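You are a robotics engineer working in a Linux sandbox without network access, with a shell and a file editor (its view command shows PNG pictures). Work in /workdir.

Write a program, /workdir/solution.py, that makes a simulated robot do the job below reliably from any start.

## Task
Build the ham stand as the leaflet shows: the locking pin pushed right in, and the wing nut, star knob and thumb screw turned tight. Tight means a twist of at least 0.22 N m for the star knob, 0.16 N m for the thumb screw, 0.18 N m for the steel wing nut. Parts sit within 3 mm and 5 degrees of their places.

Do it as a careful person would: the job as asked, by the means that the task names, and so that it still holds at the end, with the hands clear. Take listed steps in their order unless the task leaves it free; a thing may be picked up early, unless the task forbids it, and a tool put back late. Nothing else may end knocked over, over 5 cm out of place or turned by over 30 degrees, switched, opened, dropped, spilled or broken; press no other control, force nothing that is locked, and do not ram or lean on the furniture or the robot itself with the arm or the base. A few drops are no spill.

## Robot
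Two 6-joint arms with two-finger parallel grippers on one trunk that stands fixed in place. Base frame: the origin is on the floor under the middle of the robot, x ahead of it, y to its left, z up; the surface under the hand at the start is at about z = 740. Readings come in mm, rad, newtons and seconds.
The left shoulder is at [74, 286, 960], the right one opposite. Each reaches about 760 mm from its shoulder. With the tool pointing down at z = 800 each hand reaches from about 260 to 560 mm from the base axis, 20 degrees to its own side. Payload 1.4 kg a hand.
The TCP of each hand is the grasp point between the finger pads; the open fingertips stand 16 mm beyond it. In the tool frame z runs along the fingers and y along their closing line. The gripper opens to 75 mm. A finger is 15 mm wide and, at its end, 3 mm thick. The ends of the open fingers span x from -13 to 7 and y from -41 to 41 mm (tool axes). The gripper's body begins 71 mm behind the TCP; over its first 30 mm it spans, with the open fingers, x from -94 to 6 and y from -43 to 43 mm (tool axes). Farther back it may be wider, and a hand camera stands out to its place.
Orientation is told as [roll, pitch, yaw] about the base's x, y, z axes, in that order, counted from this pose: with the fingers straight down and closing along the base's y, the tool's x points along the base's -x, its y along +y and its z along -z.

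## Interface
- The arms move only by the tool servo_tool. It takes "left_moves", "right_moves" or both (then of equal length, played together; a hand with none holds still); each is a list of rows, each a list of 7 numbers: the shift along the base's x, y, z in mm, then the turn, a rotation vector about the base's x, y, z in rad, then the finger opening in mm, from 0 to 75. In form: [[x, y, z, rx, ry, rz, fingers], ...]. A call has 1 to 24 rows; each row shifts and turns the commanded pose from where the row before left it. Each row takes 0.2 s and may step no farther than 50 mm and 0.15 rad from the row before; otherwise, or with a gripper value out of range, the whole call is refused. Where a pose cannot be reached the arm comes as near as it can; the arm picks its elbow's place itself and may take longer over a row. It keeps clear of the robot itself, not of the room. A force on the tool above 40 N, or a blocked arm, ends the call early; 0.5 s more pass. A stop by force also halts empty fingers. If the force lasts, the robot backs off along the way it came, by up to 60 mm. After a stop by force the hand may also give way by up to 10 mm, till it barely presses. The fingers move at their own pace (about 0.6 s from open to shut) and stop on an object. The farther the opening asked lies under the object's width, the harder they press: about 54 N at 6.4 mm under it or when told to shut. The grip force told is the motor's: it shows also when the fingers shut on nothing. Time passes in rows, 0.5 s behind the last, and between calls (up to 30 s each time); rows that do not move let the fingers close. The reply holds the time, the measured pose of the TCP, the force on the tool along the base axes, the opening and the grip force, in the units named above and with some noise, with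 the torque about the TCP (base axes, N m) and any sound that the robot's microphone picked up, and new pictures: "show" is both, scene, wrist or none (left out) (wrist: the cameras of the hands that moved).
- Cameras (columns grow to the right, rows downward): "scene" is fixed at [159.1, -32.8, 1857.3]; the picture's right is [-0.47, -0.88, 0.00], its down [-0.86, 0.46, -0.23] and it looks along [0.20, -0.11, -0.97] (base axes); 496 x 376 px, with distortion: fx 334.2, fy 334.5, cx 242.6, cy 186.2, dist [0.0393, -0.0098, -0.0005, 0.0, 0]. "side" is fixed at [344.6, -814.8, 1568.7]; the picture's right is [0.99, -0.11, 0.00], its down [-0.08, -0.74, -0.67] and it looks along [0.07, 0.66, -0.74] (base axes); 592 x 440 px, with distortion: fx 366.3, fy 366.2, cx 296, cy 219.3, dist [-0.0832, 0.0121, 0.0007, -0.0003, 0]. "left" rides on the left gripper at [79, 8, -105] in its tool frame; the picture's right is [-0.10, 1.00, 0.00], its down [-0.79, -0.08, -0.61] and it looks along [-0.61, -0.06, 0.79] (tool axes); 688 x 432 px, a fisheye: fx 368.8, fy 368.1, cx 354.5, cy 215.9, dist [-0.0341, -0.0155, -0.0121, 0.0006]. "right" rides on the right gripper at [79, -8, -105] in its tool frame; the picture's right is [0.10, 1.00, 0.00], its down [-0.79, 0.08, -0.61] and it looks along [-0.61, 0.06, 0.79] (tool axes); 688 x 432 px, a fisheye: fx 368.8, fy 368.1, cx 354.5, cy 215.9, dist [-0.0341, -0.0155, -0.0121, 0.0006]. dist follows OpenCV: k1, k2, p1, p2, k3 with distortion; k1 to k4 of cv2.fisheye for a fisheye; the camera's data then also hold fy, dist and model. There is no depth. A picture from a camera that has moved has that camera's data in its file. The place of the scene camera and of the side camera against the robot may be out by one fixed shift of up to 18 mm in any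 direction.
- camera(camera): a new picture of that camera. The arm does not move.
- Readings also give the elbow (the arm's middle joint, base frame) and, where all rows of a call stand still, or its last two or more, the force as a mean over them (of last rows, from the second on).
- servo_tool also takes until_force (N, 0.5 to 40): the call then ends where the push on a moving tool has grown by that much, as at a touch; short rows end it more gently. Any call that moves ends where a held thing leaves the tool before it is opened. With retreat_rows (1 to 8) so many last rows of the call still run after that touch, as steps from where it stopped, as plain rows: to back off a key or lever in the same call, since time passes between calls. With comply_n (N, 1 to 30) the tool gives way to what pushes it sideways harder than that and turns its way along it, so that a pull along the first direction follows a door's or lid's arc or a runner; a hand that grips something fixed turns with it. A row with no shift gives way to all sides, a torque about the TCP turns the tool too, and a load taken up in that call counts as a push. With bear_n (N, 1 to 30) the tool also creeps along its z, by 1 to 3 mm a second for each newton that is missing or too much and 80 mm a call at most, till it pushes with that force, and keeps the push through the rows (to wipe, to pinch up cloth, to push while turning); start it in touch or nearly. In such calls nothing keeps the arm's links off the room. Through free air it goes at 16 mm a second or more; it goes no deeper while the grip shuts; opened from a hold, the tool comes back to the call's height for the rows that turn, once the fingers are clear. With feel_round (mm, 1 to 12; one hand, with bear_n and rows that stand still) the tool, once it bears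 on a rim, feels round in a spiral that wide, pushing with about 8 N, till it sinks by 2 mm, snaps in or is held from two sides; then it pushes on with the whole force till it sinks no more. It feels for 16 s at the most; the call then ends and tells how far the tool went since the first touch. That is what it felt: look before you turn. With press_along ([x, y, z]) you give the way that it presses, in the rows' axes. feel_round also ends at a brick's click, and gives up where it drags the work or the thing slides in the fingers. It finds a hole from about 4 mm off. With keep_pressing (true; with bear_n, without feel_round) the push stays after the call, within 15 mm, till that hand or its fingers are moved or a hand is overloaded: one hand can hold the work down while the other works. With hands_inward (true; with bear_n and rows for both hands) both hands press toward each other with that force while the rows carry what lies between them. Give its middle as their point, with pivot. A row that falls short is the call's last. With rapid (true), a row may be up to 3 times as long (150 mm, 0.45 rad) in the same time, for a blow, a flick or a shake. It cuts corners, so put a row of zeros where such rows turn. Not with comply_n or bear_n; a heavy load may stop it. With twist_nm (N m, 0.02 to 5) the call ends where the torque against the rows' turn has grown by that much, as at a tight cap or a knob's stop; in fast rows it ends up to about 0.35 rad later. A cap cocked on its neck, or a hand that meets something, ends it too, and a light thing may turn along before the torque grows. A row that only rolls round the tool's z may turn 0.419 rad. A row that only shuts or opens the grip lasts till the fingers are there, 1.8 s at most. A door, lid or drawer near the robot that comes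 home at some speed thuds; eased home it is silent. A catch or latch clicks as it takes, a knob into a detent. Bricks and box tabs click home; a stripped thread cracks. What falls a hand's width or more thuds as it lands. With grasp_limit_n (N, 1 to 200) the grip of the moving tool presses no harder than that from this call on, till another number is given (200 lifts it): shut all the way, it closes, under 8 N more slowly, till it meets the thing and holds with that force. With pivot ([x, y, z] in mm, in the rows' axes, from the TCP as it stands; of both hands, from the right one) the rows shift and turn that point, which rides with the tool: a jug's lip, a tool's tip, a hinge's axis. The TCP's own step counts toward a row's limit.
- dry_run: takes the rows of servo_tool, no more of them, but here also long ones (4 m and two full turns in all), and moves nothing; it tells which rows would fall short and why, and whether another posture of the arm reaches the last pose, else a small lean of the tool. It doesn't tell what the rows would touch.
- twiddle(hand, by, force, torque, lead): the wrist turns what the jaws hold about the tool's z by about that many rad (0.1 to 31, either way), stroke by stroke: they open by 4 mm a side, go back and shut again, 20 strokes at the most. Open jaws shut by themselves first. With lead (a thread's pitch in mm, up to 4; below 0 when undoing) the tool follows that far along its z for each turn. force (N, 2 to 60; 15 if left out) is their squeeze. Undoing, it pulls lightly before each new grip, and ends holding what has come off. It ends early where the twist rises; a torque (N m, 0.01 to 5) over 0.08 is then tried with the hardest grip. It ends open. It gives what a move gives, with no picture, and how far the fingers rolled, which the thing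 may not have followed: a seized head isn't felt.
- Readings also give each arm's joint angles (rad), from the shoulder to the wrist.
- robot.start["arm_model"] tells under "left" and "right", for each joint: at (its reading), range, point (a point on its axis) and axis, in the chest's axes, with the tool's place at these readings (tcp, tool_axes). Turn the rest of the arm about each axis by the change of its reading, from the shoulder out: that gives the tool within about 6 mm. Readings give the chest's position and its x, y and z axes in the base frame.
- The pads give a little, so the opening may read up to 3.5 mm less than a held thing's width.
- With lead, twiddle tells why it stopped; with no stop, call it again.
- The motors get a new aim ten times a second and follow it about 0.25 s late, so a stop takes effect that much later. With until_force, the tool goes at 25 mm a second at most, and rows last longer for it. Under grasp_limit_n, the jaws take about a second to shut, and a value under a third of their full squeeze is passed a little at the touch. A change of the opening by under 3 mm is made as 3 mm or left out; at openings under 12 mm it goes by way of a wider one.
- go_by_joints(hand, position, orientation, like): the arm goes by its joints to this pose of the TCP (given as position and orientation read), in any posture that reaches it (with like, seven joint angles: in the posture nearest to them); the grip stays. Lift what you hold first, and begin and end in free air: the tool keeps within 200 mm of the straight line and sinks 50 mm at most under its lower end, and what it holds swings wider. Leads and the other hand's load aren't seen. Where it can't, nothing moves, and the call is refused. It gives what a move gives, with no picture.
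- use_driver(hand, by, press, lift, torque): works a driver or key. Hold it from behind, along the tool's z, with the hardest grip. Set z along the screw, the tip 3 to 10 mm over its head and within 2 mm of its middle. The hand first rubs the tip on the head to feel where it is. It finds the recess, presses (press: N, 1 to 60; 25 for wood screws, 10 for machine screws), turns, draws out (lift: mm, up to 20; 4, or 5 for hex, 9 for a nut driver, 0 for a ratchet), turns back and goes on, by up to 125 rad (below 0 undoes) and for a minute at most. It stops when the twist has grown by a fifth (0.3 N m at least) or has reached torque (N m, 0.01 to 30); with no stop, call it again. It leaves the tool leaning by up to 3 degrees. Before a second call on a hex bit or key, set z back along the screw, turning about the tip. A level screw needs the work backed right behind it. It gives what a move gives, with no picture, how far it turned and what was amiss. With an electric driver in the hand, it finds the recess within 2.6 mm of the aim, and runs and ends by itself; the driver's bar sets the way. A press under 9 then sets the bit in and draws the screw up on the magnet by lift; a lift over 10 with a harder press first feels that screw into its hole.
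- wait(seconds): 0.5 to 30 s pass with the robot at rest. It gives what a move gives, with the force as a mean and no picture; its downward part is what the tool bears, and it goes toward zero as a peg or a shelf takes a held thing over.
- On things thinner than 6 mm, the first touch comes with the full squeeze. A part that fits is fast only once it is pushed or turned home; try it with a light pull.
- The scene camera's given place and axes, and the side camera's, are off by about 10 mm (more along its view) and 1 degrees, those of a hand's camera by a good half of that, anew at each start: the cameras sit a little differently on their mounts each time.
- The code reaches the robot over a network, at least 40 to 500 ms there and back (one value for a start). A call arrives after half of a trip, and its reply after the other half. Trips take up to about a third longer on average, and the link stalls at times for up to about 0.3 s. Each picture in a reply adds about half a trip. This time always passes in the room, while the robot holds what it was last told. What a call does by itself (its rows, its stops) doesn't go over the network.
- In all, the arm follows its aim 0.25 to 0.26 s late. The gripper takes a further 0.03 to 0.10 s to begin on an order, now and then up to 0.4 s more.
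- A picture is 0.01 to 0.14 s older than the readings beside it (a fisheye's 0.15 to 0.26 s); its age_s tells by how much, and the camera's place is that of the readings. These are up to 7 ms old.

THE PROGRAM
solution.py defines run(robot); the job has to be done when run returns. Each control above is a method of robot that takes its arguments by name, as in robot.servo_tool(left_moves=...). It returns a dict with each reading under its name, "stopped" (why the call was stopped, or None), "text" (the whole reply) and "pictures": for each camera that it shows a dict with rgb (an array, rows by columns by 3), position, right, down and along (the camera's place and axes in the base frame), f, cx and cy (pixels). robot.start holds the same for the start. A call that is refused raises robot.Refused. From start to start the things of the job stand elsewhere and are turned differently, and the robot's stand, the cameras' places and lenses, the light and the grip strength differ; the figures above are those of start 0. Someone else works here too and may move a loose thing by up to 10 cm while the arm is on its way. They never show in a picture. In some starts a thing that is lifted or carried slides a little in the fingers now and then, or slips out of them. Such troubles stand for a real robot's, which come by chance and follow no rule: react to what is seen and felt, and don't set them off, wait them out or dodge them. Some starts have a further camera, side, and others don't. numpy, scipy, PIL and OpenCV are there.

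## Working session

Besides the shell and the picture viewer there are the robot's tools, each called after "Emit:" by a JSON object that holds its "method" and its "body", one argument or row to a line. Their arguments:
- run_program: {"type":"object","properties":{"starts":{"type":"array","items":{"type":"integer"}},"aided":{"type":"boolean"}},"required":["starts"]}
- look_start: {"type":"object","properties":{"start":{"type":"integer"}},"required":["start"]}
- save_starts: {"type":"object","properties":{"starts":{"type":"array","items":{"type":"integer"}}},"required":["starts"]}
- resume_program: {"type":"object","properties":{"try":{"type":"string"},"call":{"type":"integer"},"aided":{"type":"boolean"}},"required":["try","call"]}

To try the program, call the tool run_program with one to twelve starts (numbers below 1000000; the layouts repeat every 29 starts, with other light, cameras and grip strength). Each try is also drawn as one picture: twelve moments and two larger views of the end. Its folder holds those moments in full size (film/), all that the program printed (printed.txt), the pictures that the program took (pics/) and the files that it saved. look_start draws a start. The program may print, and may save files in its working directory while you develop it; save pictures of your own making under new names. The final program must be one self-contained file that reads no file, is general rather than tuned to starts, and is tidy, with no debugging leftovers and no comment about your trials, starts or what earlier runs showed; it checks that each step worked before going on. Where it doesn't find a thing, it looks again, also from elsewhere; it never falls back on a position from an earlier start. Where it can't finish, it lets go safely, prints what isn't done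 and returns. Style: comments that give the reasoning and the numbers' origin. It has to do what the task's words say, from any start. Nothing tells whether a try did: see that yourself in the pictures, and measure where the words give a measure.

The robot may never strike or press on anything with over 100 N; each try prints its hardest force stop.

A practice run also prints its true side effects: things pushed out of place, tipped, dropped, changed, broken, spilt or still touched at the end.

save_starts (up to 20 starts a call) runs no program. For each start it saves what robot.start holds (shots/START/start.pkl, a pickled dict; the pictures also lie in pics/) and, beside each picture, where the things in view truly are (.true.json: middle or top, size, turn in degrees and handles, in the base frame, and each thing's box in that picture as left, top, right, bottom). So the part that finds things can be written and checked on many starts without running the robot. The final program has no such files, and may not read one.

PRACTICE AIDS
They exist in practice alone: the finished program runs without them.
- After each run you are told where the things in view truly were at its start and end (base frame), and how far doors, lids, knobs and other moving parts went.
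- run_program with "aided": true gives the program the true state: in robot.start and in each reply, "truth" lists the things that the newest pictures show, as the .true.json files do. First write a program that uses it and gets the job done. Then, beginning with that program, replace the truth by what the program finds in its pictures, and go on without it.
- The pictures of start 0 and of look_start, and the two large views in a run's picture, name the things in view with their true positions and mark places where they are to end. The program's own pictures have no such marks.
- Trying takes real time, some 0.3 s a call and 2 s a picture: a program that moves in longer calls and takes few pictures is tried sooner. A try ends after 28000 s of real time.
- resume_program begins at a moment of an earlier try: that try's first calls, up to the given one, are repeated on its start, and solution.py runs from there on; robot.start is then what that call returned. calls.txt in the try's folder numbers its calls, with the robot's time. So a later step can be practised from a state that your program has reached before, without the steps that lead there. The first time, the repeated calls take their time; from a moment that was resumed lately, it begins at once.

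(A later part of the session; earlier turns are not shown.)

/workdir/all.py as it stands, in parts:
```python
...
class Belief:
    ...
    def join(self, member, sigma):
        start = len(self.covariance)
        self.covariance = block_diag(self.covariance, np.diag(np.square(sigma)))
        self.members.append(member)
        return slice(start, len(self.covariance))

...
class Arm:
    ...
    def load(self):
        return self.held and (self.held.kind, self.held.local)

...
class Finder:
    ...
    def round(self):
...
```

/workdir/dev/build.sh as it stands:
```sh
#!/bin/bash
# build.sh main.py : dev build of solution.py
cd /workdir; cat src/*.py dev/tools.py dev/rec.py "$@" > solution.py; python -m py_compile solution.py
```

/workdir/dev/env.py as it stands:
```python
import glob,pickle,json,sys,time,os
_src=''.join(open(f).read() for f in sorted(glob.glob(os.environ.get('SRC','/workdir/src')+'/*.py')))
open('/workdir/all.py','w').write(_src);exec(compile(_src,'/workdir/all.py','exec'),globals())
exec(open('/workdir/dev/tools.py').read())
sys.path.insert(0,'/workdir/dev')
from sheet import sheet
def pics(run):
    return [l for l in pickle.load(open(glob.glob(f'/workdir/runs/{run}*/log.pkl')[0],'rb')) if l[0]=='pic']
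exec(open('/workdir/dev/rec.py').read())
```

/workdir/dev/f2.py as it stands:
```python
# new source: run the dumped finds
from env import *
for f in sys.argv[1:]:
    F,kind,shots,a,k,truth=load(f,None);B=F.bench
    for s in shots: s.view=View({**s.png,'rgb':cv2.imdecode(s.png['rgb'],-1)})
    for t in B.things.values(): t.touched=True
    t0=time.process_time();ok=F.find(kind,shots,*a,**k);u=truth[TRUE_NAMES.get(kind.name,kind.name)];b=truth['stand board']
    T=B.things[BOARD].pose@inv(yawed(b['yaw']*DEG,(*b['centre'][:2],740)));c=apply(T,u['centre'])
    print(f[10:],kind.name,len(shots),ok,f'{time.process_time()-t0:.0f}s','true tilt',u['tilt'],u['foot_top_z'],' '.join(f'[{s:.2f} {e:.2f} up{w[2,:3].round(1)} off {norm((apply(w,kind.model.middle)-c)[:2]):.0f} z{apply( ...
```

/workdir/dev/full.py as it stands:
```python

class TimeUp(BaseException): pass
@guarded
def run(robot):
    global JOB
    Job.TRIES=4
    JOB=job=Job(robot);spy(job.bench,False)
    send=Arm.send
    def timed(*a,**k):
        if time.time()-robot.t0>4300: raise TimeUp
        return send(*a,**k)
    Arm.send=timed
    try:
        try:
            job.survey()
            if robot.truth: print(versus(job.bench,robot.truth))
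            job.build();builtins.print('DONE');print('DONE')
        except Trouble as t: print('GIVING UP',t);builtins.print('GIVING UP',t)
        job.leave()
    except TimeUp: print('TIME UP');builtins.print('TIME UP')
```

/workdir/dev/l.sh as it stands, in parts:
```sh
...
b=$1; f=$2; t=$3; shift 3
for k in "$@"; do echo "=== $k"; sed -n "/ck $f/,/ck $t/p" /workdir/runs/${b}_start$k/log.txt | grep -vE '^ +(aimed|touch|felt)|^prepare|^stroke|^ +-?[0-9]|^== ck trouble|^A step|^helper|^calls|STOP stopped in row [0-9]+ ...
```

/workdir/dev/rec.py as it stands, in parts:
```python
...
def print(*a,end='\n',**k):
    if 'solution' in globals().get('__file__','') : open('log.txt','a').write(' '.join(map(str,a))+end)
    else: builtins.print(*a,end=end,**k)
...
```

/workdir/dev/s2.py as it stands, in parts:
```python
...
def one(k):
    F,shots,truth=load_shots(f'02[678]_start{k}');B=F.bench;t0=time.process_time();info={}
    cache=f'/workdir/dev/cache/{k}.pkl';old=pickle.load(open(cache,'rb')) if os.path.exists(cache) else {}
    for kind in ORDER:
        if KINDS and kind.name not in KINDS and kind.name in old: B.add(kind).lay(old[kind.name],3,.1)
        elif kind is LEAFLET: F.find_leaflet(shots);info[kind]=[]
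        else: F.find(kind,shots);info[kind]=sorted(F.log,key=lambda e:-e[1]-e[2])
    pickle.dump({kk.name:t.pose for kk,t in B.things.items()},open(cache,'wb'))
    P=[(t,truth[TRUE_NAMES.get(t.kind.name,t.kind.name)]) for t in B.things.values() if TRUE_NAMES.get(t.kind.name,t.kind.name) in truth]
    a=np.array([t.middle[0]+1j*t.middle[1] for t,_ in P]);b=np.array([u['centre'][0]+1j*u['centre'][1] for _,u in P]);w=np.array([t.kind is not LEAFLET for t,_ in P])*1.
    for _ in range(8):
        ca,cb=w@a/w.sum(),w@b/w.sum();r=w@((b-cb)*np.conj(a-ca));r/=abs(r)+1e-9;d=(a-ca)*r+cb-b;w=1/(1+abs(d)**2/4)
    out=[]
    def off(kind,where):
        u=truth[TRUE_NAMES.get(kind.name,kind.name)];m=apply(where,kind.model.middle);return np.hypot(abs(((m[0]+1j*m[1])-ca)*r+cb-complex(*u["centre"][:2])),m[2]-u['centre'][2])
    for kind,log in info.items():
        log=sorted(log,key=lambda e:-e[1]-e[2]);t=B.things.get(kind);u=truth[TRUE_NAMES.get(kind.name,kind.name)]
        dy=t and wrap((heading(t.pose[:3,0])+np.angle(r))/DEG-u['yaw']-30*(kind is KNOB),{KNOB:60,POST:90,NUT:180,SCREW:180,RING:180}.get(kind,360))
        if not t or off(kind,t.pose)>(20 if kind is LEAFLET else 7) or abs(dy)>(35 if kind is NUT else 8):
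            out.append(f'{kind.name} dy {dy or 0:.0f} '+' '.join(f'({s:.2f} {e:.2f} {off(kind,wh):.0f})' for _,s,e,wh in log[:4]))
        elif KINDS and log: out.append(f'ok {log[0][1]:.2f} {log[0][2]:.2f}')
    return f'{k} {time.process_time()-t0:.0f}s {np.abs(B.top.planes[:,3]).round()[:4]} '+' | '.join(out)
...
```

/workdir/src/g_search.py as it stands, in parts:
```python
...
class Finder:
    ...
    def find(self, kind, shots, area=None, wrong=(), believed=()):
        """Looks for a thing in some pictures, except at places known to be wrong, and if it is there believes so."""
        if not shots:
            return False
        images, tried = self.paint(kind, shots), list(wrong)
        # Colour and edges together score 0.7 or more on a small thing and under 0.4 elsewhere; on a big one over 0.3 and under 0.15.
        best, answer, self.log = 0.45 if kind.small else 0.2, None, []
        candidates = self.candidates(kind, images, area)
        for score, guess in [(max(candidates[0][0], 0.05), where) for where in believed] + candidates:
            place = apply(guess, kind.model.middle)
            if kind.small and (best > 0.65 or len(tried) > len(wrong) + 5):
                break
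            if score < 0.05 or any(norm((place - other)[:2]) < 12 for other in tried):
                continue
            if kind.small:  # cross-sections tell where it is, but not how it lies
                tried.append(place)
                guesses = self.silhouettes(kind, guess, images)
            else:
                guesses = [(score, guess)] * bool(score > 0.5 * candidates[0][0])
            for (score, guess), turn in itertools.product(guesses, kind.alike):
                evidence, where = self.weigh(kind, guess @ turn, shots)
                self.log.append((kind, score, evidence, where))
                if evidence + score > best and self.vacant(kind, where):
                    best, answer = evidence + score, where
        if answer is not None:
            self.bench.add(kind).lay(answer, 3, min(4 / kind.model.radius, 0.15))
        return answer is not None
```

```bash
cd /workdir/dev; export OMP_NUM_THREADS=1; tail -4 /tmp/bash_jobs.1000/f6c740e924fd/stdout | cut -c1-900; python f2.py /tmp/find_070_start112_{1134,1163,1169,1213}.pkl /tmp/find_070_start122_*.pkl
```

```text
== 4 237s calls 429 strokes 12
  spiked rest 4.0 left w 40 handover; wing nut 4.3 right w 36 spot 0.0 0.4 0.9; wing nut 0.4 right w 36 direct; upright 1.2 left w 30 direct; swing options [((1.8), 0)]; locking pin 3.8 left w 7.6 handover; wooden arm 5.2 right w 20 direct; star knob 5.4 right w 37.6 direct; hoof ring 2.1 left w 22 direct; thumb screw 5.3 right w 65 spot 0.0 1.0 0.0; thumb screw 1.7 right w 34 direct; DONE
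== 5 328s calls 444 strokes 11
  spiked rest 4.2 left w 40 handover; wing nut 6.8 left w 36 spot 0.0 1.0 0.0; wing nut 3.9 left w 36 spot 0.0 0.4 0.9; wing nut 0.4 left w 36 direct; upright 0.1 right w 30 direct; swing options [((1.8), 0)]; locking pin 3.8 left w 7.6 handover; wooden arm 6.5 right w 20 handover; star knob 5.3 right w 37.6 direct; hoof ring 9.1 left w 22 skew 0.21 spot 0.0 0.8 0.5; hoof ring 0.3 right w 22 direct; thumb screw 9.6 left w 7.3 handover; DONE
070_start112_1134.pkl hoof ring 3 True 3s true tilt 57 [713.0, 830.0] [0.74 0.25 up[0.  0.8 0.5] off 0 z1] [0.63 0.01 up[0.  0.8 0.5] off 21 z1]
070_start112_1163.pkl hoof ring 12 True 8s true tilt 57 [713.0, 830.0] [0.84 0.24 up[0.  0.8 0.5] off 1 z1] [0.74 -0.02 up[0.  0.8 0.5] off 20 z1]
070_start112_1169.pkl hoof ring 12 True 9s true tilt 57 [713.0, 830.0] [0.84 0.24 up[0.  0.8 0.5] off 1 z1] [0.74 -0.02 up[0.  0.8 0.5] off 19 z1]
070_start112_1213.pkl hoof ring 12 True 9s true tilt 57 [713.0, 830.0] [0.83 0.24 up[0.  0.8 0.5] off 0 z1] [0.74 -0.04 up[0.  0.8 0.5] off 21 z1]
070_start122_1127.pkl star knob 2 True 3s true tilt 180 [740.0, 763.0] [0.64 0.25 up[ 0.  0. -1.] off 3 z4] [0.64 0.11 up[ 0.  0. -1.] off 3 z4] [0.62 -0.04 up[0. 0. 1.] off 1 z4] [0.62 -0.10 up[0. 0. 1.] off 4 z4]
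070_start122_1146.pkl star knob 2 True 3s true tilt 180 [740.0, 763.0] [0.71 0.21 up[ 0.  0. -1.] off 3 z4] [0.71 0.07 up[ 0.  0. -1.] off 3 z4] [0.68 -0.06 up[0. 0. 1.] off 1 z4] [0.68 -0.07 up[0. 0. 1.] off 1 z4]
070_start122_967.pkl star knob 3 True 6s true tilt 180 [740.0, 763.0] [0.82 0.19 up[ 0.  0. -1.] off 1 z3] [0.82 0.04 up[ 0.  0. -1.] off 2 z3] [0.79 0.05 up[0. 0. 1.] off 3 z3] [0.79 -0.02 up[0. 0. 1.] off 4 z3]
070_start122_972.pkl star knob 2 True 3s true tilt 180 [740.0, 763.0] [0.78 0.22 up[ 0.  0. -1.] off 1 z3] [0.78 0.07 up[ 0.  0. -1.] off 1 z3] [0.74 0.01 up[0. 0. 1.] off 4 z3] [0.74 -0.06 up[0. 0. 1.] off 2 z3]
```

```bash
cd /workdir/dev; export OMP_NUM_THREADS=1; cp -r cache /tmp/cache_bak; sed -e 's/    for kind in ORDER:/    for kind in ORDER:\n        if kind is not LEAFLET and kind.name in KINDS: B.add(kind).touched=True/' -e 's/    pickle.dump({kk.name.*//' -e "s/or abs(dy)>(35 if kind is NUT else 8):/or abs(dy)>(35 if kind is NUT else 8) or (kind.falls and max(w[2,:3]@t.pose[2,:3] for w in kind.falls)>.99):/" s2.py > s3.py; time python s3.py "spiked rest" "locking pin" "wooden arm" "star knob" "hoof ring" "thumb screw" "wing nut" 0 2 4 7 9 11 15 20 23 26 2>&1 | cut -c1-330
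```

```text
Still running in the background as job /tmp/bash_jobs.1000/ca0ca0f2ea77 (pid 16843).
```

```bash
cat /tmp/bash_jobs.1000/ca0ca0f2ea77/stdout /tmp/bash_jobs.1000/ca0ca0f2ea77/stderr
```

```text
0 148s [ 231.  515.    0. 2000.] ok 0.54 0.43 | ok 0.73 0.47 | ok 0.77 0.27 | ok 0.37 0.26 | ok 0.74 0.39 | ok 0.83 0.31 | thumb screw dy -28 (0.40 -0.19 246) (0.37 -0.18 265) (0.36 -0.19 239) (0.34 -0.19 249)
2 143s [ 203.  564.    0. 2000.] ok 0.72 0.41 | ok 0.73 0.41 | ok 0.67 0.16 | ok 0.37 0.17 | ok 0.72 0.36 | ok 0.83 0.24 | ok 0.81 0.24
4 165s [ 288.  561.    0. 2000.] ok 0.70 0.38 | ok 0.76 0.35 | ok 0.78 0.27 | ok 0.34 0.20 | ok 0.76 0.38 | ok 0.82 0.23 | ok 0.82 0.20
7 133s [ 242.  702.    0. 2000.] ok 0.56 0.38 | ok 0.75 0.44 | ok 0.82 0.23 | ok 0.41 0.23 | ok 0.77 0.34 | ok 0.76 0.31 | ok 0.83 0.21
9 129s [ 196.  604.    0. 2000.] ok 0.73 0.32 | ok 0.71 0.34 | ok 0.82 0.22 | ok 0.40 0.23 | ok 0.72 0.20 | ok 0.78 0.24 | ok 0.56 0.13
11 120s [ 279.  659.    0. 2000.] ok 0.69 0.37 | ok 0.77 0.38 | ok 0.79 0.27 | ok 0.32 0.28 | ok 0.76 0.31 | ok 0.85 0.37 | ok 0.82 0.31
15 108s [ 286.  561.    0. 2000.] ok 0.71 0.24 | ok 0.68 0.39 | ok 0.82 0.28 | ok 0.38 0.27 | ok 0.74 0.32 | ok 0.87 0.28 | ok 0.84 0.17
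20 111s [ 241.  658.    0. 2000.] ok 0.71 0.19 | ok 0.71 0.39 | ok 0.81 0.15 | ok 0.36 0.13 | ok 0.73 0.20 | ok 0.74 0.20 | ok 0.84 0.12
23 109s [ 186.  606.    0. 2000.] ok 0.75 0.33 | ok 0.77 0.20 | ok 0.83 0.29 | ok 0.35 0.29 | ok 0.71 0.32 | ok 0.83 0.29 | ok 0.79 0.20
26 113s [ 195.  801.    0. 2000.] ok 0.62 0.24 | ok 0.63 0.30 | ok 0.80 0.26 | ok 0.44 0.25 | ok 0.64 0.14 | ok 0.78 0.16 | ok 0.84 0.16

real	11m8.942s
user	21m18.323s
sys	0m9.070s
```

```bash
cd /workdir/dev; export OMP_NUM_THREADS=1; time python s2.py "thumb screw" "wing nut" 2>&1 | cut -c1-200 | sed 's/\[.*\]//' | tr '\n' ';'
```

```text
0 37s  ok 0.83 0.31 | ok 0.57 0.26;1 36s  ok 0.84 0.26 | ok 0.86 0.23;2 31s  ok 0.83 0.24 | ok 0.81 0.24;3 32s  ok 0.85 0.37 | ok 0.79 0.14;4 41s  ok 0.82 0.23 | ok 0.82 0.20;5 41s  ok 0.80 0.27 | ok 0.80 0.18;6 42s  ok 0.87 0.27 | ok 0.83 0.21;7 39s  ok 0.76 0.31 | ok 0.83 0.21;8 48s  ok 0.86 0.33 | ok 0.80 0.22;9 40s  ok 0.78 0.24 | ok 0.56 0.13;10 45s  ok 0.83 0.22 | ok 0.78 0.15;11 45s  ok 0.85 0.37 | ok 0.82 0.31;12 34s  ok 0.82 0.21 | ok 0.81 0.16;13 36s  ok 0.83 0.24 | ok 0.74 0.25;14 34s  ok 0.85 0.26 | ok 0.84 0.27;15 36s  ok 0.87 0.28 | ok 0.84 0.17;16 33s  ok 0.82 0.24 | ok 0.78 0.17;17 32s  ok 0.85 0.33 | ok 0.76 0.32;18 32s  ok 0.71 0.13 | ok 0.85 0.25;19 29s  ok 0.81 0.24 | ok 0.61 0.12;20 27s  ok 0.74 0.20 | ok 0.84 0.12;21 28s  ok 0.83 0.31 | ok 0.72 0.24;22 27s  ok 0.85 0.31 | ok 0.80 0.17;23 29s  ok 0.83 0.29 | ok 0.79 0.20;24 29s  ok 0.76 0.24 | ok 0.48 0.22;25 30s  ok 0.83 0.19 | ok 0.80 0.18;26 31s  ok 0.78 0.16 | ok 0.84 0.16;27 27s  ok 0.82 0.19 | ok 0.78 0.13;28 30s  ok 0.84 0.27 | ok 0.86 0.19;
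real	8m51.251s
user	16m53.075s
sys	0m6.758s
```

```bash
cd /workdir; sed -i 's/len(tried) > len(wrong) + 5/len(tried) > len(wrong) + 8/' src/g_search.py; dev/build.sh dev/full.py; cp -r src old/src_071
```

```text
(no output)
```

Emit:
{"method": "run_program", "body": {
  "starts": [119,122,123,124,125,126,127,128,129,130,132,133],
  "aided": true
}}

```text
start 119: the program ran to its end; ended at 3772 s after 1525 calls; force stops 0; side effects: none; picture: runs/071_start119/film.png
truly, at the start (base frame, mm): stand board middle [419.0, -87.0, 772.0], turned -89.0 degrees; spiked rest middle [297.0, 373.0, 765.0], turned 109.0 degrees; upright middle [517.0, 404.0, 832.0], turned -123.0 degrees; locking pin middle [293.0, -328.0, 751.0], turned 163.0 degrees; wooden arm middle [585.0, -402.0, 750.0], turned -101.0 degrees; hoof ring middle [442.0, 259.0, 818.0], turned -91.0 degrees; steel wing nut middle [295.0, -99.0, 747.0], turned -139.0 degrees; star knob middle [456.0, -363.0, 751.0], turned 128.0 degrees; thumb screw middle [547.0, 155.0, 748.0], turned 176.0 degrees; pine holder middle [442.0, 264.0, 762.0], turned -91.0 degrees
truly, at the end (base frame, mm): stand board middle [419.0, -98.0, 772.0], turned -89.0 degrees; spiked rest middle [418.0, 17.0, 789.0], turned -90.0 degrees; upright middle [419.0, -247.0, 857.0], turned 91.0 degrees; locking pin middle [402.0, -248.0, 784.0], turned -91.0 degrees; wooden arm middle [418.0, -206.0, 924.0], turned -90.0 degrees; hoof ring middle [418.0, -165.0, 966.0], turned -92.0 degrees; steel wing nut middle [419.0, -30.0, 778.0], turned 59.0 degrees; star knob middle [418.0, -245.0, 946.0], turned 108.0 degrees; thumb screw middle [417.0, -164.0, 1013.0], turned -102.0 degrees; pine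 holder middle [443.0, 264.0, 762.0], turned -91.0 degrees
DONE

start 122: the program ran to its end; ended at 4351 s after 1625 calls; force stops 0; side effects: none; picture: runs/071_start122/film.png
truly, at the start (base frame, mm): stand board middle [410.0, 30.0, 772.0], turned -90.0 degrees; spiked rest middle [314.0, 441.0, 765.0], turned 81.0 degrees; upright middle [621.0, 469.0, 832.0], turned 17.0 degrees; locking pin middle [261.0, -294.0, 751.0], turned -97.0 degrees; wooden arm middle [461.0, -279.0, 750.0], turned 116.0 degrees; hoof ring middle [512.0, 350.0, 818.0], turned -101.0 degrees; steel wing nut middle [282.0, 225.0, 747.0], turned -131.0 degrees; star knob middle [375.0, -304.0, 751.0], turned -77.0 degrees; thumb screw middle [380.0, 298.0, 748.0], turned 157.0 degrees; pine holder middle [513.0, 355.0, 762.0], turned -101.0 degrees
truly, at the end (base frame, mm): stand board middle [411.0, 13.0, 772.0], turned -90.0 degrees; spiked rest middle [412.0, 129.0, 789.0], turned -91.0 degrees; upright middle [410.0, -135.0, 857.0], turned -90.0 degrees; locking pin middle [391.0, -136.0, 784.0], turned -91.0 degrees; wooden arm middle [410.0, -94.0, 923.0], turned -91.0 degrees; hoof ring middle [411.0, -53.0, 966.0], turned -94.0 degrees; steel wing nut middle [411.0, 81.0, 778.0], turned -55.0 degrees; star knob middle [409.0, -134.0, 946.0], turned -138.0 degrees; thumb screw middle [410.0, -52.0, 1013.0], turned 89.0 degrees; pine holder middle [513.0, 355.0, 762.0], turned -101.0 degrees
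DONE

start 123: the program ran to its end; ended at 4013 s after 1631 calls; force stops 0; side effects: none; picture: runs/071_start123/film.png
truly, at the start (base frame, mm): stand board middle [478.0, -80.0, 772.0], turned 97.0 degrees; spiked rest middle [335.0, 394.0, 765.0], turned 117.0 degrees; upright middle [607.0, 240.0, 832.0], turned -83.0 degrees; locking pin middle [301.0, -239.0, 751.0], turned 152.0 degrees; wooden arm middle [364.0, -520.0, 750.0], turned -161.0 degrees; hoof ring middle [535.0, 260.0, 818.0], turned -90.0 degrees; steel wing nut middle [318.0, -50.0, 747.0], turned -105.0 degrees; star knob middle [484.0, -344.0, 751.0], turned -120.0 degrees; thumb screw middle [401.0, 215.0, 748.0], turned -169.0 degrees; pine holder middle [535.0, 265.0, 762.0], turned -90.0 degrees
truly, at the end (base frame, mm): stand board middle [479.0, -80.0, 772.0], turned 97.0 degrees; spiked rest middle [493.0, -193.0, 789.0], turned 97.0 degrees; upright middle [462.0, 68.0, 857.0], turned -83.0 degrees; locking pin middle [480.0, 72.0, 784.0], turned 97.0 degrees; wooden arm middle [466.0, 27.0, 923.0], turned 95.0 degrees; hoof ring middle [470.0, -14.0, 966.0], turned -86.0 degrees; steel wing nut middle [487.0, -147.0, 778.0], turned 65.0 degrees; star knob middle [463.0, 66.0, 946.0], turned -89.0 degrees; thumb screw middle [471.0, -14.0, 1013.0], turned 94.0 degrees; pine holder middle [535.0, 265.0, 762.0], turned -90.0 degrees
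DONE

start 124: the program ran to its end; ended at 3575 s after 1314 calls; force stops 0; side effects: none; picture: runs/071_start124/film.png
truly, at the start (base frame, mm): stand board middle [367.0, -169.0, 772.0], turned -91.0 degrees; spiked rest middle [293.0, 285.0, 765.0], turned 73.0 degrees; upright middle [620.0, 256.0, 832.0], turned -26.0 degrees; locking pin middle [231.0, -319.0, 751.0], turned -24.0 degrees; wooden arm middle [560.0, -487.0, 750.0], turned 170.0 degrees; hoof ring middle [461.0, 240.0, 818.0], turned -83.0 degrees; steel wing nut middle [310.0, 79.0, 747.0], turned -19.0 degrees; star knob middle [296.0, -451.0, 751.0], turned 2.0 degrees; thumb screw middle [567.0, 116.0, 748.0], turned -101.0 degrees; leaflet middle [607.0, -201.0, 873.0], turned -90.0 degrees; pine holder middle [460.0, 245.0, 762.0], turned -83.0 degrees
truly, at the end (base frame, mm): stand board middle [368.0, -168.0, 772.0], turned -91.0 degrees; spiked rest middle [370.0, -53.0, 789.0], turned -90.0 degrees; upright middle [365.0, -317.0, 857.0], turned -91.0 degrees; locking pin middle [347.0, -318.0, 784.0], turned -91.0 degrees; wooden arm middle [366.0, -276.0, 923.0], turned -91.0 degrees; hoof ring middle [366.0, -235.0, 966.0], turned -94.0 degrees; steel wing nut middle [369.0, -100.0, 778.0], turned 54.0 degrees; star knob middle [365.0, -315.0, 946.0], turned 45.0 degrees; thumb screw middle [366.0, -234.0, 1013.0], turned -90.0 degrees; pine holder middle [460.0, 245.0, 762.0], turned -83.0 degrees; leaflet middle [607.0, -201.0, 873.0], turned -90.0 degrees
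DONE

start 125: the program ran to its end; ended at 3770 s after 1548 calls; force stops 0; side effects: none; picture: runs/071_start125/film.png
truly, at the start (base frame, mm): stand board middle [377.0, 24.0, 772.0], turned -88.0 degrees; spiked rest middle [317.0, 464.0, 765.0], turned 58.0 degrees; upright middle [584.0, 227.0, 832.0], turned 160.0 degrees; locking pin middle [298.0, -244.0, 751.0], turned -135.0 degrees; wooden arm middle [505.0, -262.0, 750.0], turned 105.0 degrees; hoof ring middle [496.0, 404.0, 818.0], turned -87.0 degrees; steel wing nut middle [207.0, 103.0, 747.0], turned 49.0 degrees; star knob middle [369.0, -324.0, 751.0], turned 25.0 degrees; thumb screw middle [527.0, 310.0, 779.0], turned 159.0 degrees; pine holder middle [496.0, 409.0, 762.0], turned -87.0 degrees
truly, at the end (base frame, mm): stand board middle [378.0, 13.0, 772.0], turned -89.0 degrees; spiked rest middle [376.0, 128.0, 789.0], turned -89.0 degrees; upright middle [380.0, -136.0, 857.0], turned 91.0 degrees; locking pin middle [362.0, -137.0, 784.0], turned -84.0 degrees; wooden arm middle [381.0, -95.0, 923.0], turned -91.0 degrees; hoof ring middle [381.0, -54.0, 966.0], turned -93.0 degrees; steel wing nut middle [377.0, 81.0, 778.0], turned -98.0 degrees; star knob middle [380.0, -134.0, 946.0], turned 26.0 degrees; thumb screw middle [381.0, -53.0, 1013.0], turned 95.0 degrees; pine holder middle [496.0, 409.0, 762.0], turned -87.0 degrees
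DONE

start 126: the program ran to its end; ended at 5796 s after 1970 calls; force stops 0; side effects: none; picture: runs/071_start126/film.png
truly, at the start (base frame, mm): stand board middle [538.0, -127.0, 772.0], turned -92.0 degrees; spiked rest middle [384.0, 304.0, 765.0], turned 82.0 degrees; upright middle [758.0, 255.0, 832.0], turned -143.0 degrees; locking pin middle [354.0, -376.0, 751.0], turned 123.0 degrees; wooden arm middle [379.0, -525.0, 750.0], turned -166.0 degrees; hoof ring middle [523.0, 255.0, 818.0], turned -92.0 degrees; steel wing nut middle [397.0, 15.0, 747.0], turned 37.0 degrees; star knob middle [590.0, -405.0, 751.0], turned 105.0 degrees; thumb screw middle [647.0, 149.0, 748.0], turned 27.0 degrees; pine holder middle [523.0, 260.0, 762.0], turned -92.0 degrees
truly, at the end (base frame, mm): stand board middle [539.0, -127.0, 772.0], turned -92.0 degrees; spiked rest middle [544.0, -12.0, 789.0], turned -92.0 degrees; upright middle [532.0, -275.0, 857.0], turned 88.0 degrees; locking pin middle [513.0, -275.0, 784.0], turned -94.0 degrees; wooden arm middle [535.0, -234.0, 923.0], turned -94.0 degrees; hoof ring middle [538.0, -193.0, 966.0], turned 83.0 degrees; steel wing nut middle [542.0, -59.0, 778.0], turned 17.0 degrees; star knob middle [532.0, -273.0, 946.0], turned 75.0 degrees; thumb screw middle [538.0, -192.0, 1013.0], turned -90.0 degrees; pine holder middle [523.0, 260.0, 762.0], turned -92.0 degrees
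DONE

start 127: the program ran to its end; ended at 4406 s after 1864 calls; force stops 0; side effects: none; picture: runs/071_start127/film.png
truly, at the start (base frame, mm): stand board middle [561.0, 24.0, 772.0], turned -90.0 degrees; spiked rest middle [453.0, 430.0, 765.0], turned 148.0 degrees; upright middle [385.0, 266.0, 832.0], turned 34.0 degrees; locking pin middle [383.0, -130.0, 751.0], turned 1.0 degrees; wooden arm middle [388.0, -223.0, 750.0], turned 4.0 degrees; hoof ring middle [639.0, 371.0, 818.0], turned -96.0 degrees; steel wing nut middle [327.0, 122.0, 747.0], turned 32.0 degrees; star knob middle [527.0, -292.0, 751.0], turned 36.0 degrees; thumb screw middle [428.0, 183.0, 748.0], turned 171.0 degrees
truly, at the end (base frame, mm): stand board middle [562.0, 24.0, 772.0], turned -91.0 degrees; spiked rest middle [564.0, 139.0, 789.0], turned -92.0 degrees; upright middle [560.0, -125.0, 857.0], turned 89.0 degrees; locking pin middle [541.0, -126.0, 784.0], turned -93.0 degrees; wooden arm middle [560.0, -84.0, 923.0], turned -91.0 degrees; hoof ring middle [561.0, -43.0, 966.0], turned -91.0 degrees; steel wing nut middle [563.0, 92.0, 778.0], turned 47.0 degrees; star knob middle [560.0, -123.0, 946.0], turned -19.0 degrees; thumb screw middle [561.0, -42.0, 1013.0], turned 88.0 degrees; pine holder middle [639.0, 376.0, 762.0], turned -96.0 degrees
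DONE

start 128: the program ran to its end; ended at 3706 s after 1476 calls; force stops 0; side effects: none; picture: runs/071_start128/film.png
truly, at the start (base frame, mm): stand board middle [475.0, -35.0, 772.0], turned -85.0 degrees; spiked rest middle [298.0, 359.0, 765.0], turned 106.0 degrees; upright middle [237.0, 84.0, 832.0], turned 84.0 degrees; locking pin middle [290.0, -179.0, 751.0], turned 155.0 degrees; wooden arm middle [515.0, -466.0, 750.0], turned 74.0 degrees; hoof ring middle [482.0, 357.0, 818.0], turned -82.0 degrees; steel wing nut middle [243.0, -23.0, 747.0], turned 46.0 degrees; star knob middle [372.0, -282.0, 751.0], turned -68.0 degrees; thumb screw middle [555.0, 221.0, 748.0], turned 127.0 degrees; pine holder middle [481.0, 362.0, 762.0], turned -82.0 degrees
truly, at the end (base frame, mm): stand board middle [475.0, -35.0, 772.0], turned -85.0 degrees; spiked rest middle [466.0, 80.0, 789.0], turned -86.0 degrees; upright middle [487.0, -183.0, 857.0], turned 95.0 degrees; locking pin middle [468.0, -186.0, 784.0], turned -87.0 degrees; wooden arm middle [485.0, -142.0, 923.0], turned -86.0 degrees; hoof ring middle [482.0, -101.0, 966.0], turned -88.0 degrees; steel wing nut middle [470.0, 33.0, 778.0], turned 64.0 degrees; star knob middle [487.0, -181.0, 946.0], turned -131.0 degrees; thumb screw middle [482.0, -100.0, 1013.0], turned 107.0 degrees; pine holder middle [481.0, 362.0, 762.0], turned -82.0 degrees
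DONE

start 129: the program ran to its end; ended at 3433 s after 1389 calls; force stops 0; side effects: none; picture: runs/071_start129/film.png
truly, at the start (base frame, mm): stand board middle [483.0, -39.0, 772.0], turned -101.0 degrees; spiked rest middle [366.0, 333.0, 765.0], turned 14.0 degrees; upright middle [740.0, 240.0, 832.0], turned -100.0 degrees; locking pin middle [304.0, -95.0, 751.0], turned 5.0 degrees; wooden arm middle [466.0, -438.0, 750.0], turned -175.0 degrees; hoof ring middle [541.0, 321.0, 818.0], turned -93.0 degrees; steel wing nut middle [312.0, -11.0, 747.0], turned -110.0 degrees; star knob middle [422.0, -320.0, 751.0], turned -101.0 degrees; thumb screw middle [532.0, 200.0, 748.0], turned 82.0 degrees; pine holder middle [541.0, 326.0, 762.0], turned -93.0 degrees; leaflet middle [737.0, -73.0, 873.0], turned -91.0 degrees
truly, at the end (base frame, mm): stand board middle [482.0, -38.0, 772.0], turned -100.0 degrees; spiked rest middle [503.0, 74.0, 789.0], turned -100.0 degrees; upright middle [454.0, -184.0, 857.0], turned -100.0 degrees; locking pin middle [436.0, -182.0, 784.0], turned -100.0 degrees; wooden arm middle [461.0, -143.0, 923.0], turned -101.0 degrees; hoof ring middle [469.0, -103.0, 966.0], turned -102.0 degrees; steel wing nut middle [494.0, 29.0, 778.0], turned -138.0 degrees; star knob middle [454.0, -182.0, 946.0], turned -152.0 degrees; thumb screw middle [469.0, -102.0, 1013.0], turned -96.0 degrees; pine holder middle [541.0, 326.0, 762.0], turned -93.0 degrees
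DONE

start 130: the program ran to its end; ended at 5540 s after 2217 calls; force stops 0; side effects: jamonero screw is still touched; picture: runs/071_start130/film.png
truly, at the start (base frame, mm): stand board middle [520.0, -104.0, 772.0], turned -91.0 degrees; spiked rest middle [457.0, 343.0, 765.0], turned -161.0 degrees; upright middle [338.0, 257.0, 832.0], turned 153.0 degrees; locking pin middle [368.0, -237.0, 751.0], turned -91.0 degrees; wooden arm middle [508.0, -425.0, 750.0], turned -164.0 degrees; hoof ring middle [663.0, 278.0, 818.0], turned -56.0 degrees; steel wing nut middle [359.0, 63.0, 747.0], turned -102.0 degrees; star knob middle [380.0, -427.0, 751.0], turned 45.0 degrees; thumb screw middle [352.0, 133.0, 748.0], turned 170.0 degrees
truly, at the end (base frame, mm): stand board middle [521.0, -103.0, 772.0], turned -91.0 degrees; spiked rest middle [523.0, 11.0, 789.0], turned -90.0 degrees; upright middle [520.0, -252.0, 857.0], turned 89.0 degrees; locking pin middle [501.0, -254.0, 784.0], turned -90.0 degrees; wooden arm middle [521.0, -211.0, 923.0], turned -92.0 degrees; hoof ring middle [523.0, -170.0, 966.0], turned -95.0 degrees; steel wing nut middle [521.0, -35.0, 778.0], turned 57.0 degrees; star knob middle [520.0, -251.0, 946.0], turned -15.0 degrees; thumb screw middle [523.0, -170.0, 1015.0], turned 43.0 degrees; leaflet middle [797.0, -106.0, 873.0], turned -97.0 degrees
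TIME UP

start 132: the program ran to its end; ended at 3332 s after 1409 calls; force stops 0; side effects: none; picture: runs/071_start132/film.png
truly, at the start (base frame, mm): stand board middle [460.0, -20.0, 772.0], turned -90.0 degrees; spiked rest middle [379.0, 284.0, 765.0], turned 63.0 degrees; upright middle [410.0, 450.0, 832.0], turned -98.0 degrees; locking pin middle [419.0, -325.0, 751.0], turned -4.0 degrees; wooden arm middle [557.0, -309.0, 750.0], turned 134.0 degrees; hoof ring middle [531.0, 334.0, 818.0], turned -89.0 degrees; steel wing nut middle [310.0, 6.0, 747.0], turned -176.0 degrees; star knob middle [491.0, -481.0, 751.0], turned 129.0 degrees; thumb screw middle [593.0, 175.0, 748.0], turned 82.0 degrees; pine holder middle [531.0, 339.0, 762.0], turned -89.0 degrees
truly, at the end (base frame, mm): stand board middle [460.0, -20.0, 772.0], turned -90.0 degrees; spiked rest middle [461.0, 95.0, 789.0], turned -90.0 degrees; upright middle [460.0, -169.0, 857.0], turned 90.0 degrees; locking pin middle [441.0, -171.0, 784.0], turned -89.0 degrees; wooden arm middle [461.0, -128.0, 923.0], turned -91.0 degrees; hoof ring middle [462.0, -87.0, 966.0], turned -90.0 degrees; steel wing nut middle [461.0, 48.0, 778.0], turned -122.0 degrees; star knob middle [461.0, -167.0, 946.0], turned 103.0 degrees; thumb screw middle [462.0, -86.0, 1013.0], turned 89.0 degrees; pine holder middle [530.0, 339.0, 762.0], turned -89.0 degrees
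DONE

start 133: the program ran to its end; ended at 3912 s after 1537 calls; force stops 0; side effects: none; picture: runs/071_start133/film.png
truly, at the start (base frame, mm): stand board middle [508.0, -23.0, 772.0], turned -92.0 degrees; spiked rest middle [325.0, 320.0, 765.0], turned 85.0 degrees; upright middle [599.0, 254.0, 832.0], turned -77.0 degrees; locking pin middle [296.0, -251.0, 751.0], turned 154.0 degrees; wooden arm middle [604.0, -312.0, 750.0], turned 79.0 degrees; hoof ring middle [509.0, 328.0, 818.0], turned -88.0 degrees; steel wing nut middle [357.0, 91.0, 747.0], turned 173.0 degrees; star knob middle [464.0, -340.0, 751.0], turned 90.0 degrees; thumb screw middle [313.0, 167.0, 748.0], turned 66.0 degrees; pine holder middle [509.0, 333.0, 762.0], turned -88.0 degrees
truly, at the end (base frame, mm): stand board middle [507.0, -22.0, 772.0], turned -92.0 degrees; spiked rest middle [511.0, 93.0, 789.0], turned -92.0 degrees; upright middle [503.0, -171.0, 857.0], turned -92.0 degrees; locking pin middle [483.0, -172.0, 784.0], turned -91.0 degrees; wooden arm middle [505.0, -130.0, 923.0], turned -93.0 degrees; hoof ring middle [506.0, -89.0, 966.0], turned -95.0 degrees; steel wing nut middle [509.0, 46.0, 778.0], turned 57.0 degrees; star knob middle [503.0, -169.0, 946.0], turned 42.0 degrees; thumb screw middle [507.0, -88.0, 1013.0], turned -93.0 degrees; pine holder middle [509.0, 333.0, 762.0], turned -88.0 degrees
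DONE
```

```bash
cd /workdir; cat > dev/z1.py <<'E'
# final true poses, each against its host:  z1.py BATCH
import sys,glob,pickle,numpy as np
for d in sorted(glob.glob(f'/workdir/runs/{sys.argv[1]}_start*')):
    T={}
    for l in pickle.load(open(d+'/rec.pkl','rb')):
        for t in l[2].get('truth',[]): T[t['name']]=t
    b=T['stand board'];a=np.radians(b['yaw']);R=np.array([[np.cos(a),np.sin(a)],[-np.sin(a),np.cos(a)]])
    def f(n,p): t=T[n];return f"{n[-5:]} {(R@(np.array(t['centre'][:2])-b['centre'][:2])).round(1)} y{(t['yaw']-b['yaw']+p/2)%p-p/2:.0f} t{t['tilt']}"
    print(d[-3:],' | '.join(f(*x) for x in (('spiked rest',360),('upright',180),('locking pin',90),('wooden arm',360),('hoof ring',180))))
E
python dev/z1.py 071; python dev/z1.py 070;  grep -c TROUBLE runs/071_*/log.txt | tr '\n' ' '; grep TROUBLE runs/071_*/log.txt | sed 's/runs.071_start//; s/.log.txt//; s/ < attempt < persist//' | cut -c1-170
```

```text
119  rest [-115.    1.] y-1 t0 | right [149.   -2.6] y0 t1 | g pin [149.7 -19.6] y-2 t15 | n arm [108.   -2.9] y-1 t1 |  ring [67.  -2.2] y-3 t1
122  rest [-116.    1.] y-1 t0 | right [148.  -1.] y0 t1 | g pin [149. -20.] y-1 t15 | n arm [107.  -1.] y-1 t1 |  ring [66. -0.] y-4 t1
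123  rest [-1.139e+02 -1.000e-01] y0 t0 | right [149.   -1.2] y0 t1 | g pin [150.7 -19.5] y0 t15 | n arm [ 1.078e+02 -1.000e-01] y-2 t1 |  ring [66.6  0.9] y-3 t1
124  rest [-115.   -0.] y1 t0 | right [149.   -0.4] y0 t1 | g pin [150.3 -18.4] y0 t15 | n arm [ 1.08e+02 -1.00e-01] y0 t1 |  ring [67.  -0.8] y-3 t1
125  rest [-115.    0.] y0 t0 | right [149.   -0.6] y0 t1 | g pin [149.7 -18.6] y5 t75 | n arm [108.    1.1] y-2 t1 |  ring [67.   1.8] y-4 t1
126  rest [-115.1    1. ] y0 t0 | right [148.2  -1.8] y0 t1 | g pin [148.8 -20.8] y-2 t15 | n arm [107.1  -0.3] y-2 t1 |  ring [66.   1.3] y-5 t1
127  rest [-115.   -0.] y-1 t0 | right [149.    0.6] y0 t1 | g pin [150.3 -18.4] y-2 t15 | n arm [ 1.08e+02 -1.00e-01] y0 t179 |  ring [67.   0.2] y0 t1
128  rest [-115.3    1.1] y-1 t0 | right [148.5  -0.9] y0 t1 | g pin [149.8 -20.1] y-2 t15 | n arm [107.5   0.6] y-1 t1 |  ring [66.4  1.2] y-3 t1
129  rest [-113.9    1.2] y0 t0 | right [148.6  -2.2] y0 t1 | g pin [149.8 -20.3] y0 t15 | n arm [107.1  -2.4] y-1 t1 |  ring [66.3 -1.5] y-2 t1
130  rest [-114.    0.] y1 t0 | right [149.    1.6] y0 t1 | g pin [151.3 -17.4] y1 t15 | n arm [108.    1.9] y-1 t1 |  ring [67.   3.2] y-4 t1
132  rest [-115.    1.] y0 t0 | right [149.  -0.] y0 t1 | g pin [151. -19.] y1 t45 | n arm [108.   1.] y-1 t1 |  ring [67.  2.] y0 t1
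133  rest [-115.1   -0. ] y0 t0 | right [149.    1.2] y0 t1 | g pin [150.7 -18.8] y1 t15 | n arm [108.    1.8] y-1 t1 |  ring [67.   1.3] y-3 t1
112  rest [-116.    0.] y0 t0 | right [149.  -0.] y0 t1 | g pin [150. -19.] y-1 t45 | n arm [108.   1.] y-2 t1 |  ring [ -29. -208.] y-76 t57
113  rest [-115.   -1.] y0 t0 | right [-465.1  -33.3] y46 t0 | g pin [ 240.6 -156.7] y-44 t0 | n arm [473.8 -42.5] y21 t0 |  ring [-323.6   40.7] y5 t0
114  rest [-115.    1.] y-1 t0 | right [148.  -1.] y0 t1 | g pin [150. -21.] y0 t15 | n arm [107.  -0.] y-1 t1 |  ring [66.  1.] y-4 t1
115  rest [-115.2   -1. ] y0 t0 | right [148.2   2.3] y0 t1 | g pin [149.6 -17.6] y6 t105 | n arm [107.1   2.5] y0 t1 |  ring [66.   2.6] y-3 t1
116  rest [-115.2   -1. ] y0 t0 | right [149.2   0.2] y0 t1 | g pin [151.2 -18.9] y0 t15 | n arm [108.2   1.3] y-1 t179 |  ring [67.2  1.5] y-3 t1
117  rest [-1.156e+02  1.000e-01] y0 t0 | right [147.9   0.5] y0 t1 | g pin [148.8 -19.7] y-2 t165 | n arm [106.9   2.8] y-1 t179 |  ring [65.8  4.1] y-4 t1
118  rest [-114.4    0. ] y-1 t0 | right [148.7  -1. ] y0 t1 | g pin [150.3 -20. ] y0 t15 | n arm [107.4   0.4] y-1 t1 |  ring [67.2  0.9] y-4 t1
119  rest [-115.    1.] y0 t0 | right [149.    0.4] y0 t1 | g pin [150.7 -18.6] y1 t15 | n arm [1.08e+02 1.00e-01] y-1 t1 |  ring [  -8.9 -166.9] y69 t57
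120  rest [-115.    1.] y0 t0 | right [149.  -1.] y0 t1 | g pin [151. -19.] y0 t15 | n arm [107.  -2.] y0 t4 |  ring [64. -2.] y-3 t4
121  rest [-115.    0.] y-1 t0 | right [149.   -0.6] y0 t1 | g pin [150.7 -19.6] y0 t15 | n arm [1.08e+02 1.00e-01] y-1 t1 |  ring [67.   0.8] y-4 t1
122  rest [-116.    0.] y0 t0 | right [149.   1.] y0 t1 | g pin [149. -18.] y5 t105 | n arm [108.   1.] y0 t3 |  ring [-327.  101.] y-11 t0
131  rest [-115.   -0.] y0 t0 | right [149.   -0.4] y0 t1 | g pin [149.3 -18.4] y-1 t15 | n arm [ 1.09e+02 -1.00e-01] y0 t1 |  ring [-114.8  159. ] y-46 t57
runs/071_start119/log.txt:0 runs/071_start122/log.txt:2 runs/071_start123/log.txt:1 runs/071_start124/log.txt:0 runs/071_start125/log.txt:2 runs/071_start126/log.txt:6 runs/071_start127/log.txt:2 runs/071_start128/log.txt:1 runs/071_start129/log.txt:0 runs/071_start130/log.txt:3 runs/071_start132/log.txt:0 runs/071_start133/log.txt:0 122:[168] TROUBLE the wing nut has slipped out of the hand feel < send < timed < follow < travel < go < set_down < fetch < bring < fit
122:[1179] TROUBLE the thumb screw has slipped out of the hand feel < send < timed < follow < travel < go < bring < fit
123:[702] TROUBLE the locking pin is not home attempt
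125:[716] TROUBLE the locking pin is not home attempt
125:[1201] TROUBLE the grip on the thumb screw is 14.2 mm wide close_on < take < fetch < bring < fit
126:[593] TROUBLE the upright has shifted in the hand feel < send < timed < follow < take < fetch < bring < fit
126:[596] TROUBLE the upright has slipped out of the hand feel < send < timed < follow < travel < go < set_down < put_away < clear < persist
126:[731] TROUBLE the grip on the locking pin is 19.8 mm wide close_on < take < fetch < bring < bring < fit < attempt
126:[1424] TROUBLE the thumb screw has slipped out of the hand feel < send < timed < follow < travel < go < set_down < fetch < bring < fit
126:[1498] TROUBLE the thumb screw has slipped out of the hand feel < send < timed < follow < travel < go < set_down < fetch < bring < fit
126:[1542] TROUBLE the thumb screw has slipped out of the hand feel < send < timed < follow < travel < go < set_down < fetch < bring < fit
127:[167] TROUBLE the spiked rest does not go home fit
127:[1027] TROUBLE the star knob has slipped out of the hand feel < send < timed < follow < take < fetch < bring < fit
128:[483] TROUBLE the grip on the locking pin is 19.4 mm wide close_on < take < fetch < bring < bring < fit < attempt
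130:[923] TROUBLE the upright does not go on enter < fit
130:[1057] TROUBLE the upright has shifted in the hand feel < send < timed < follow < probe < enter < fit
130:[1795] TROUBLE the hoof ring has slipped out of the hand feel < send < timed < follow < take < fetch < bring < fit
```

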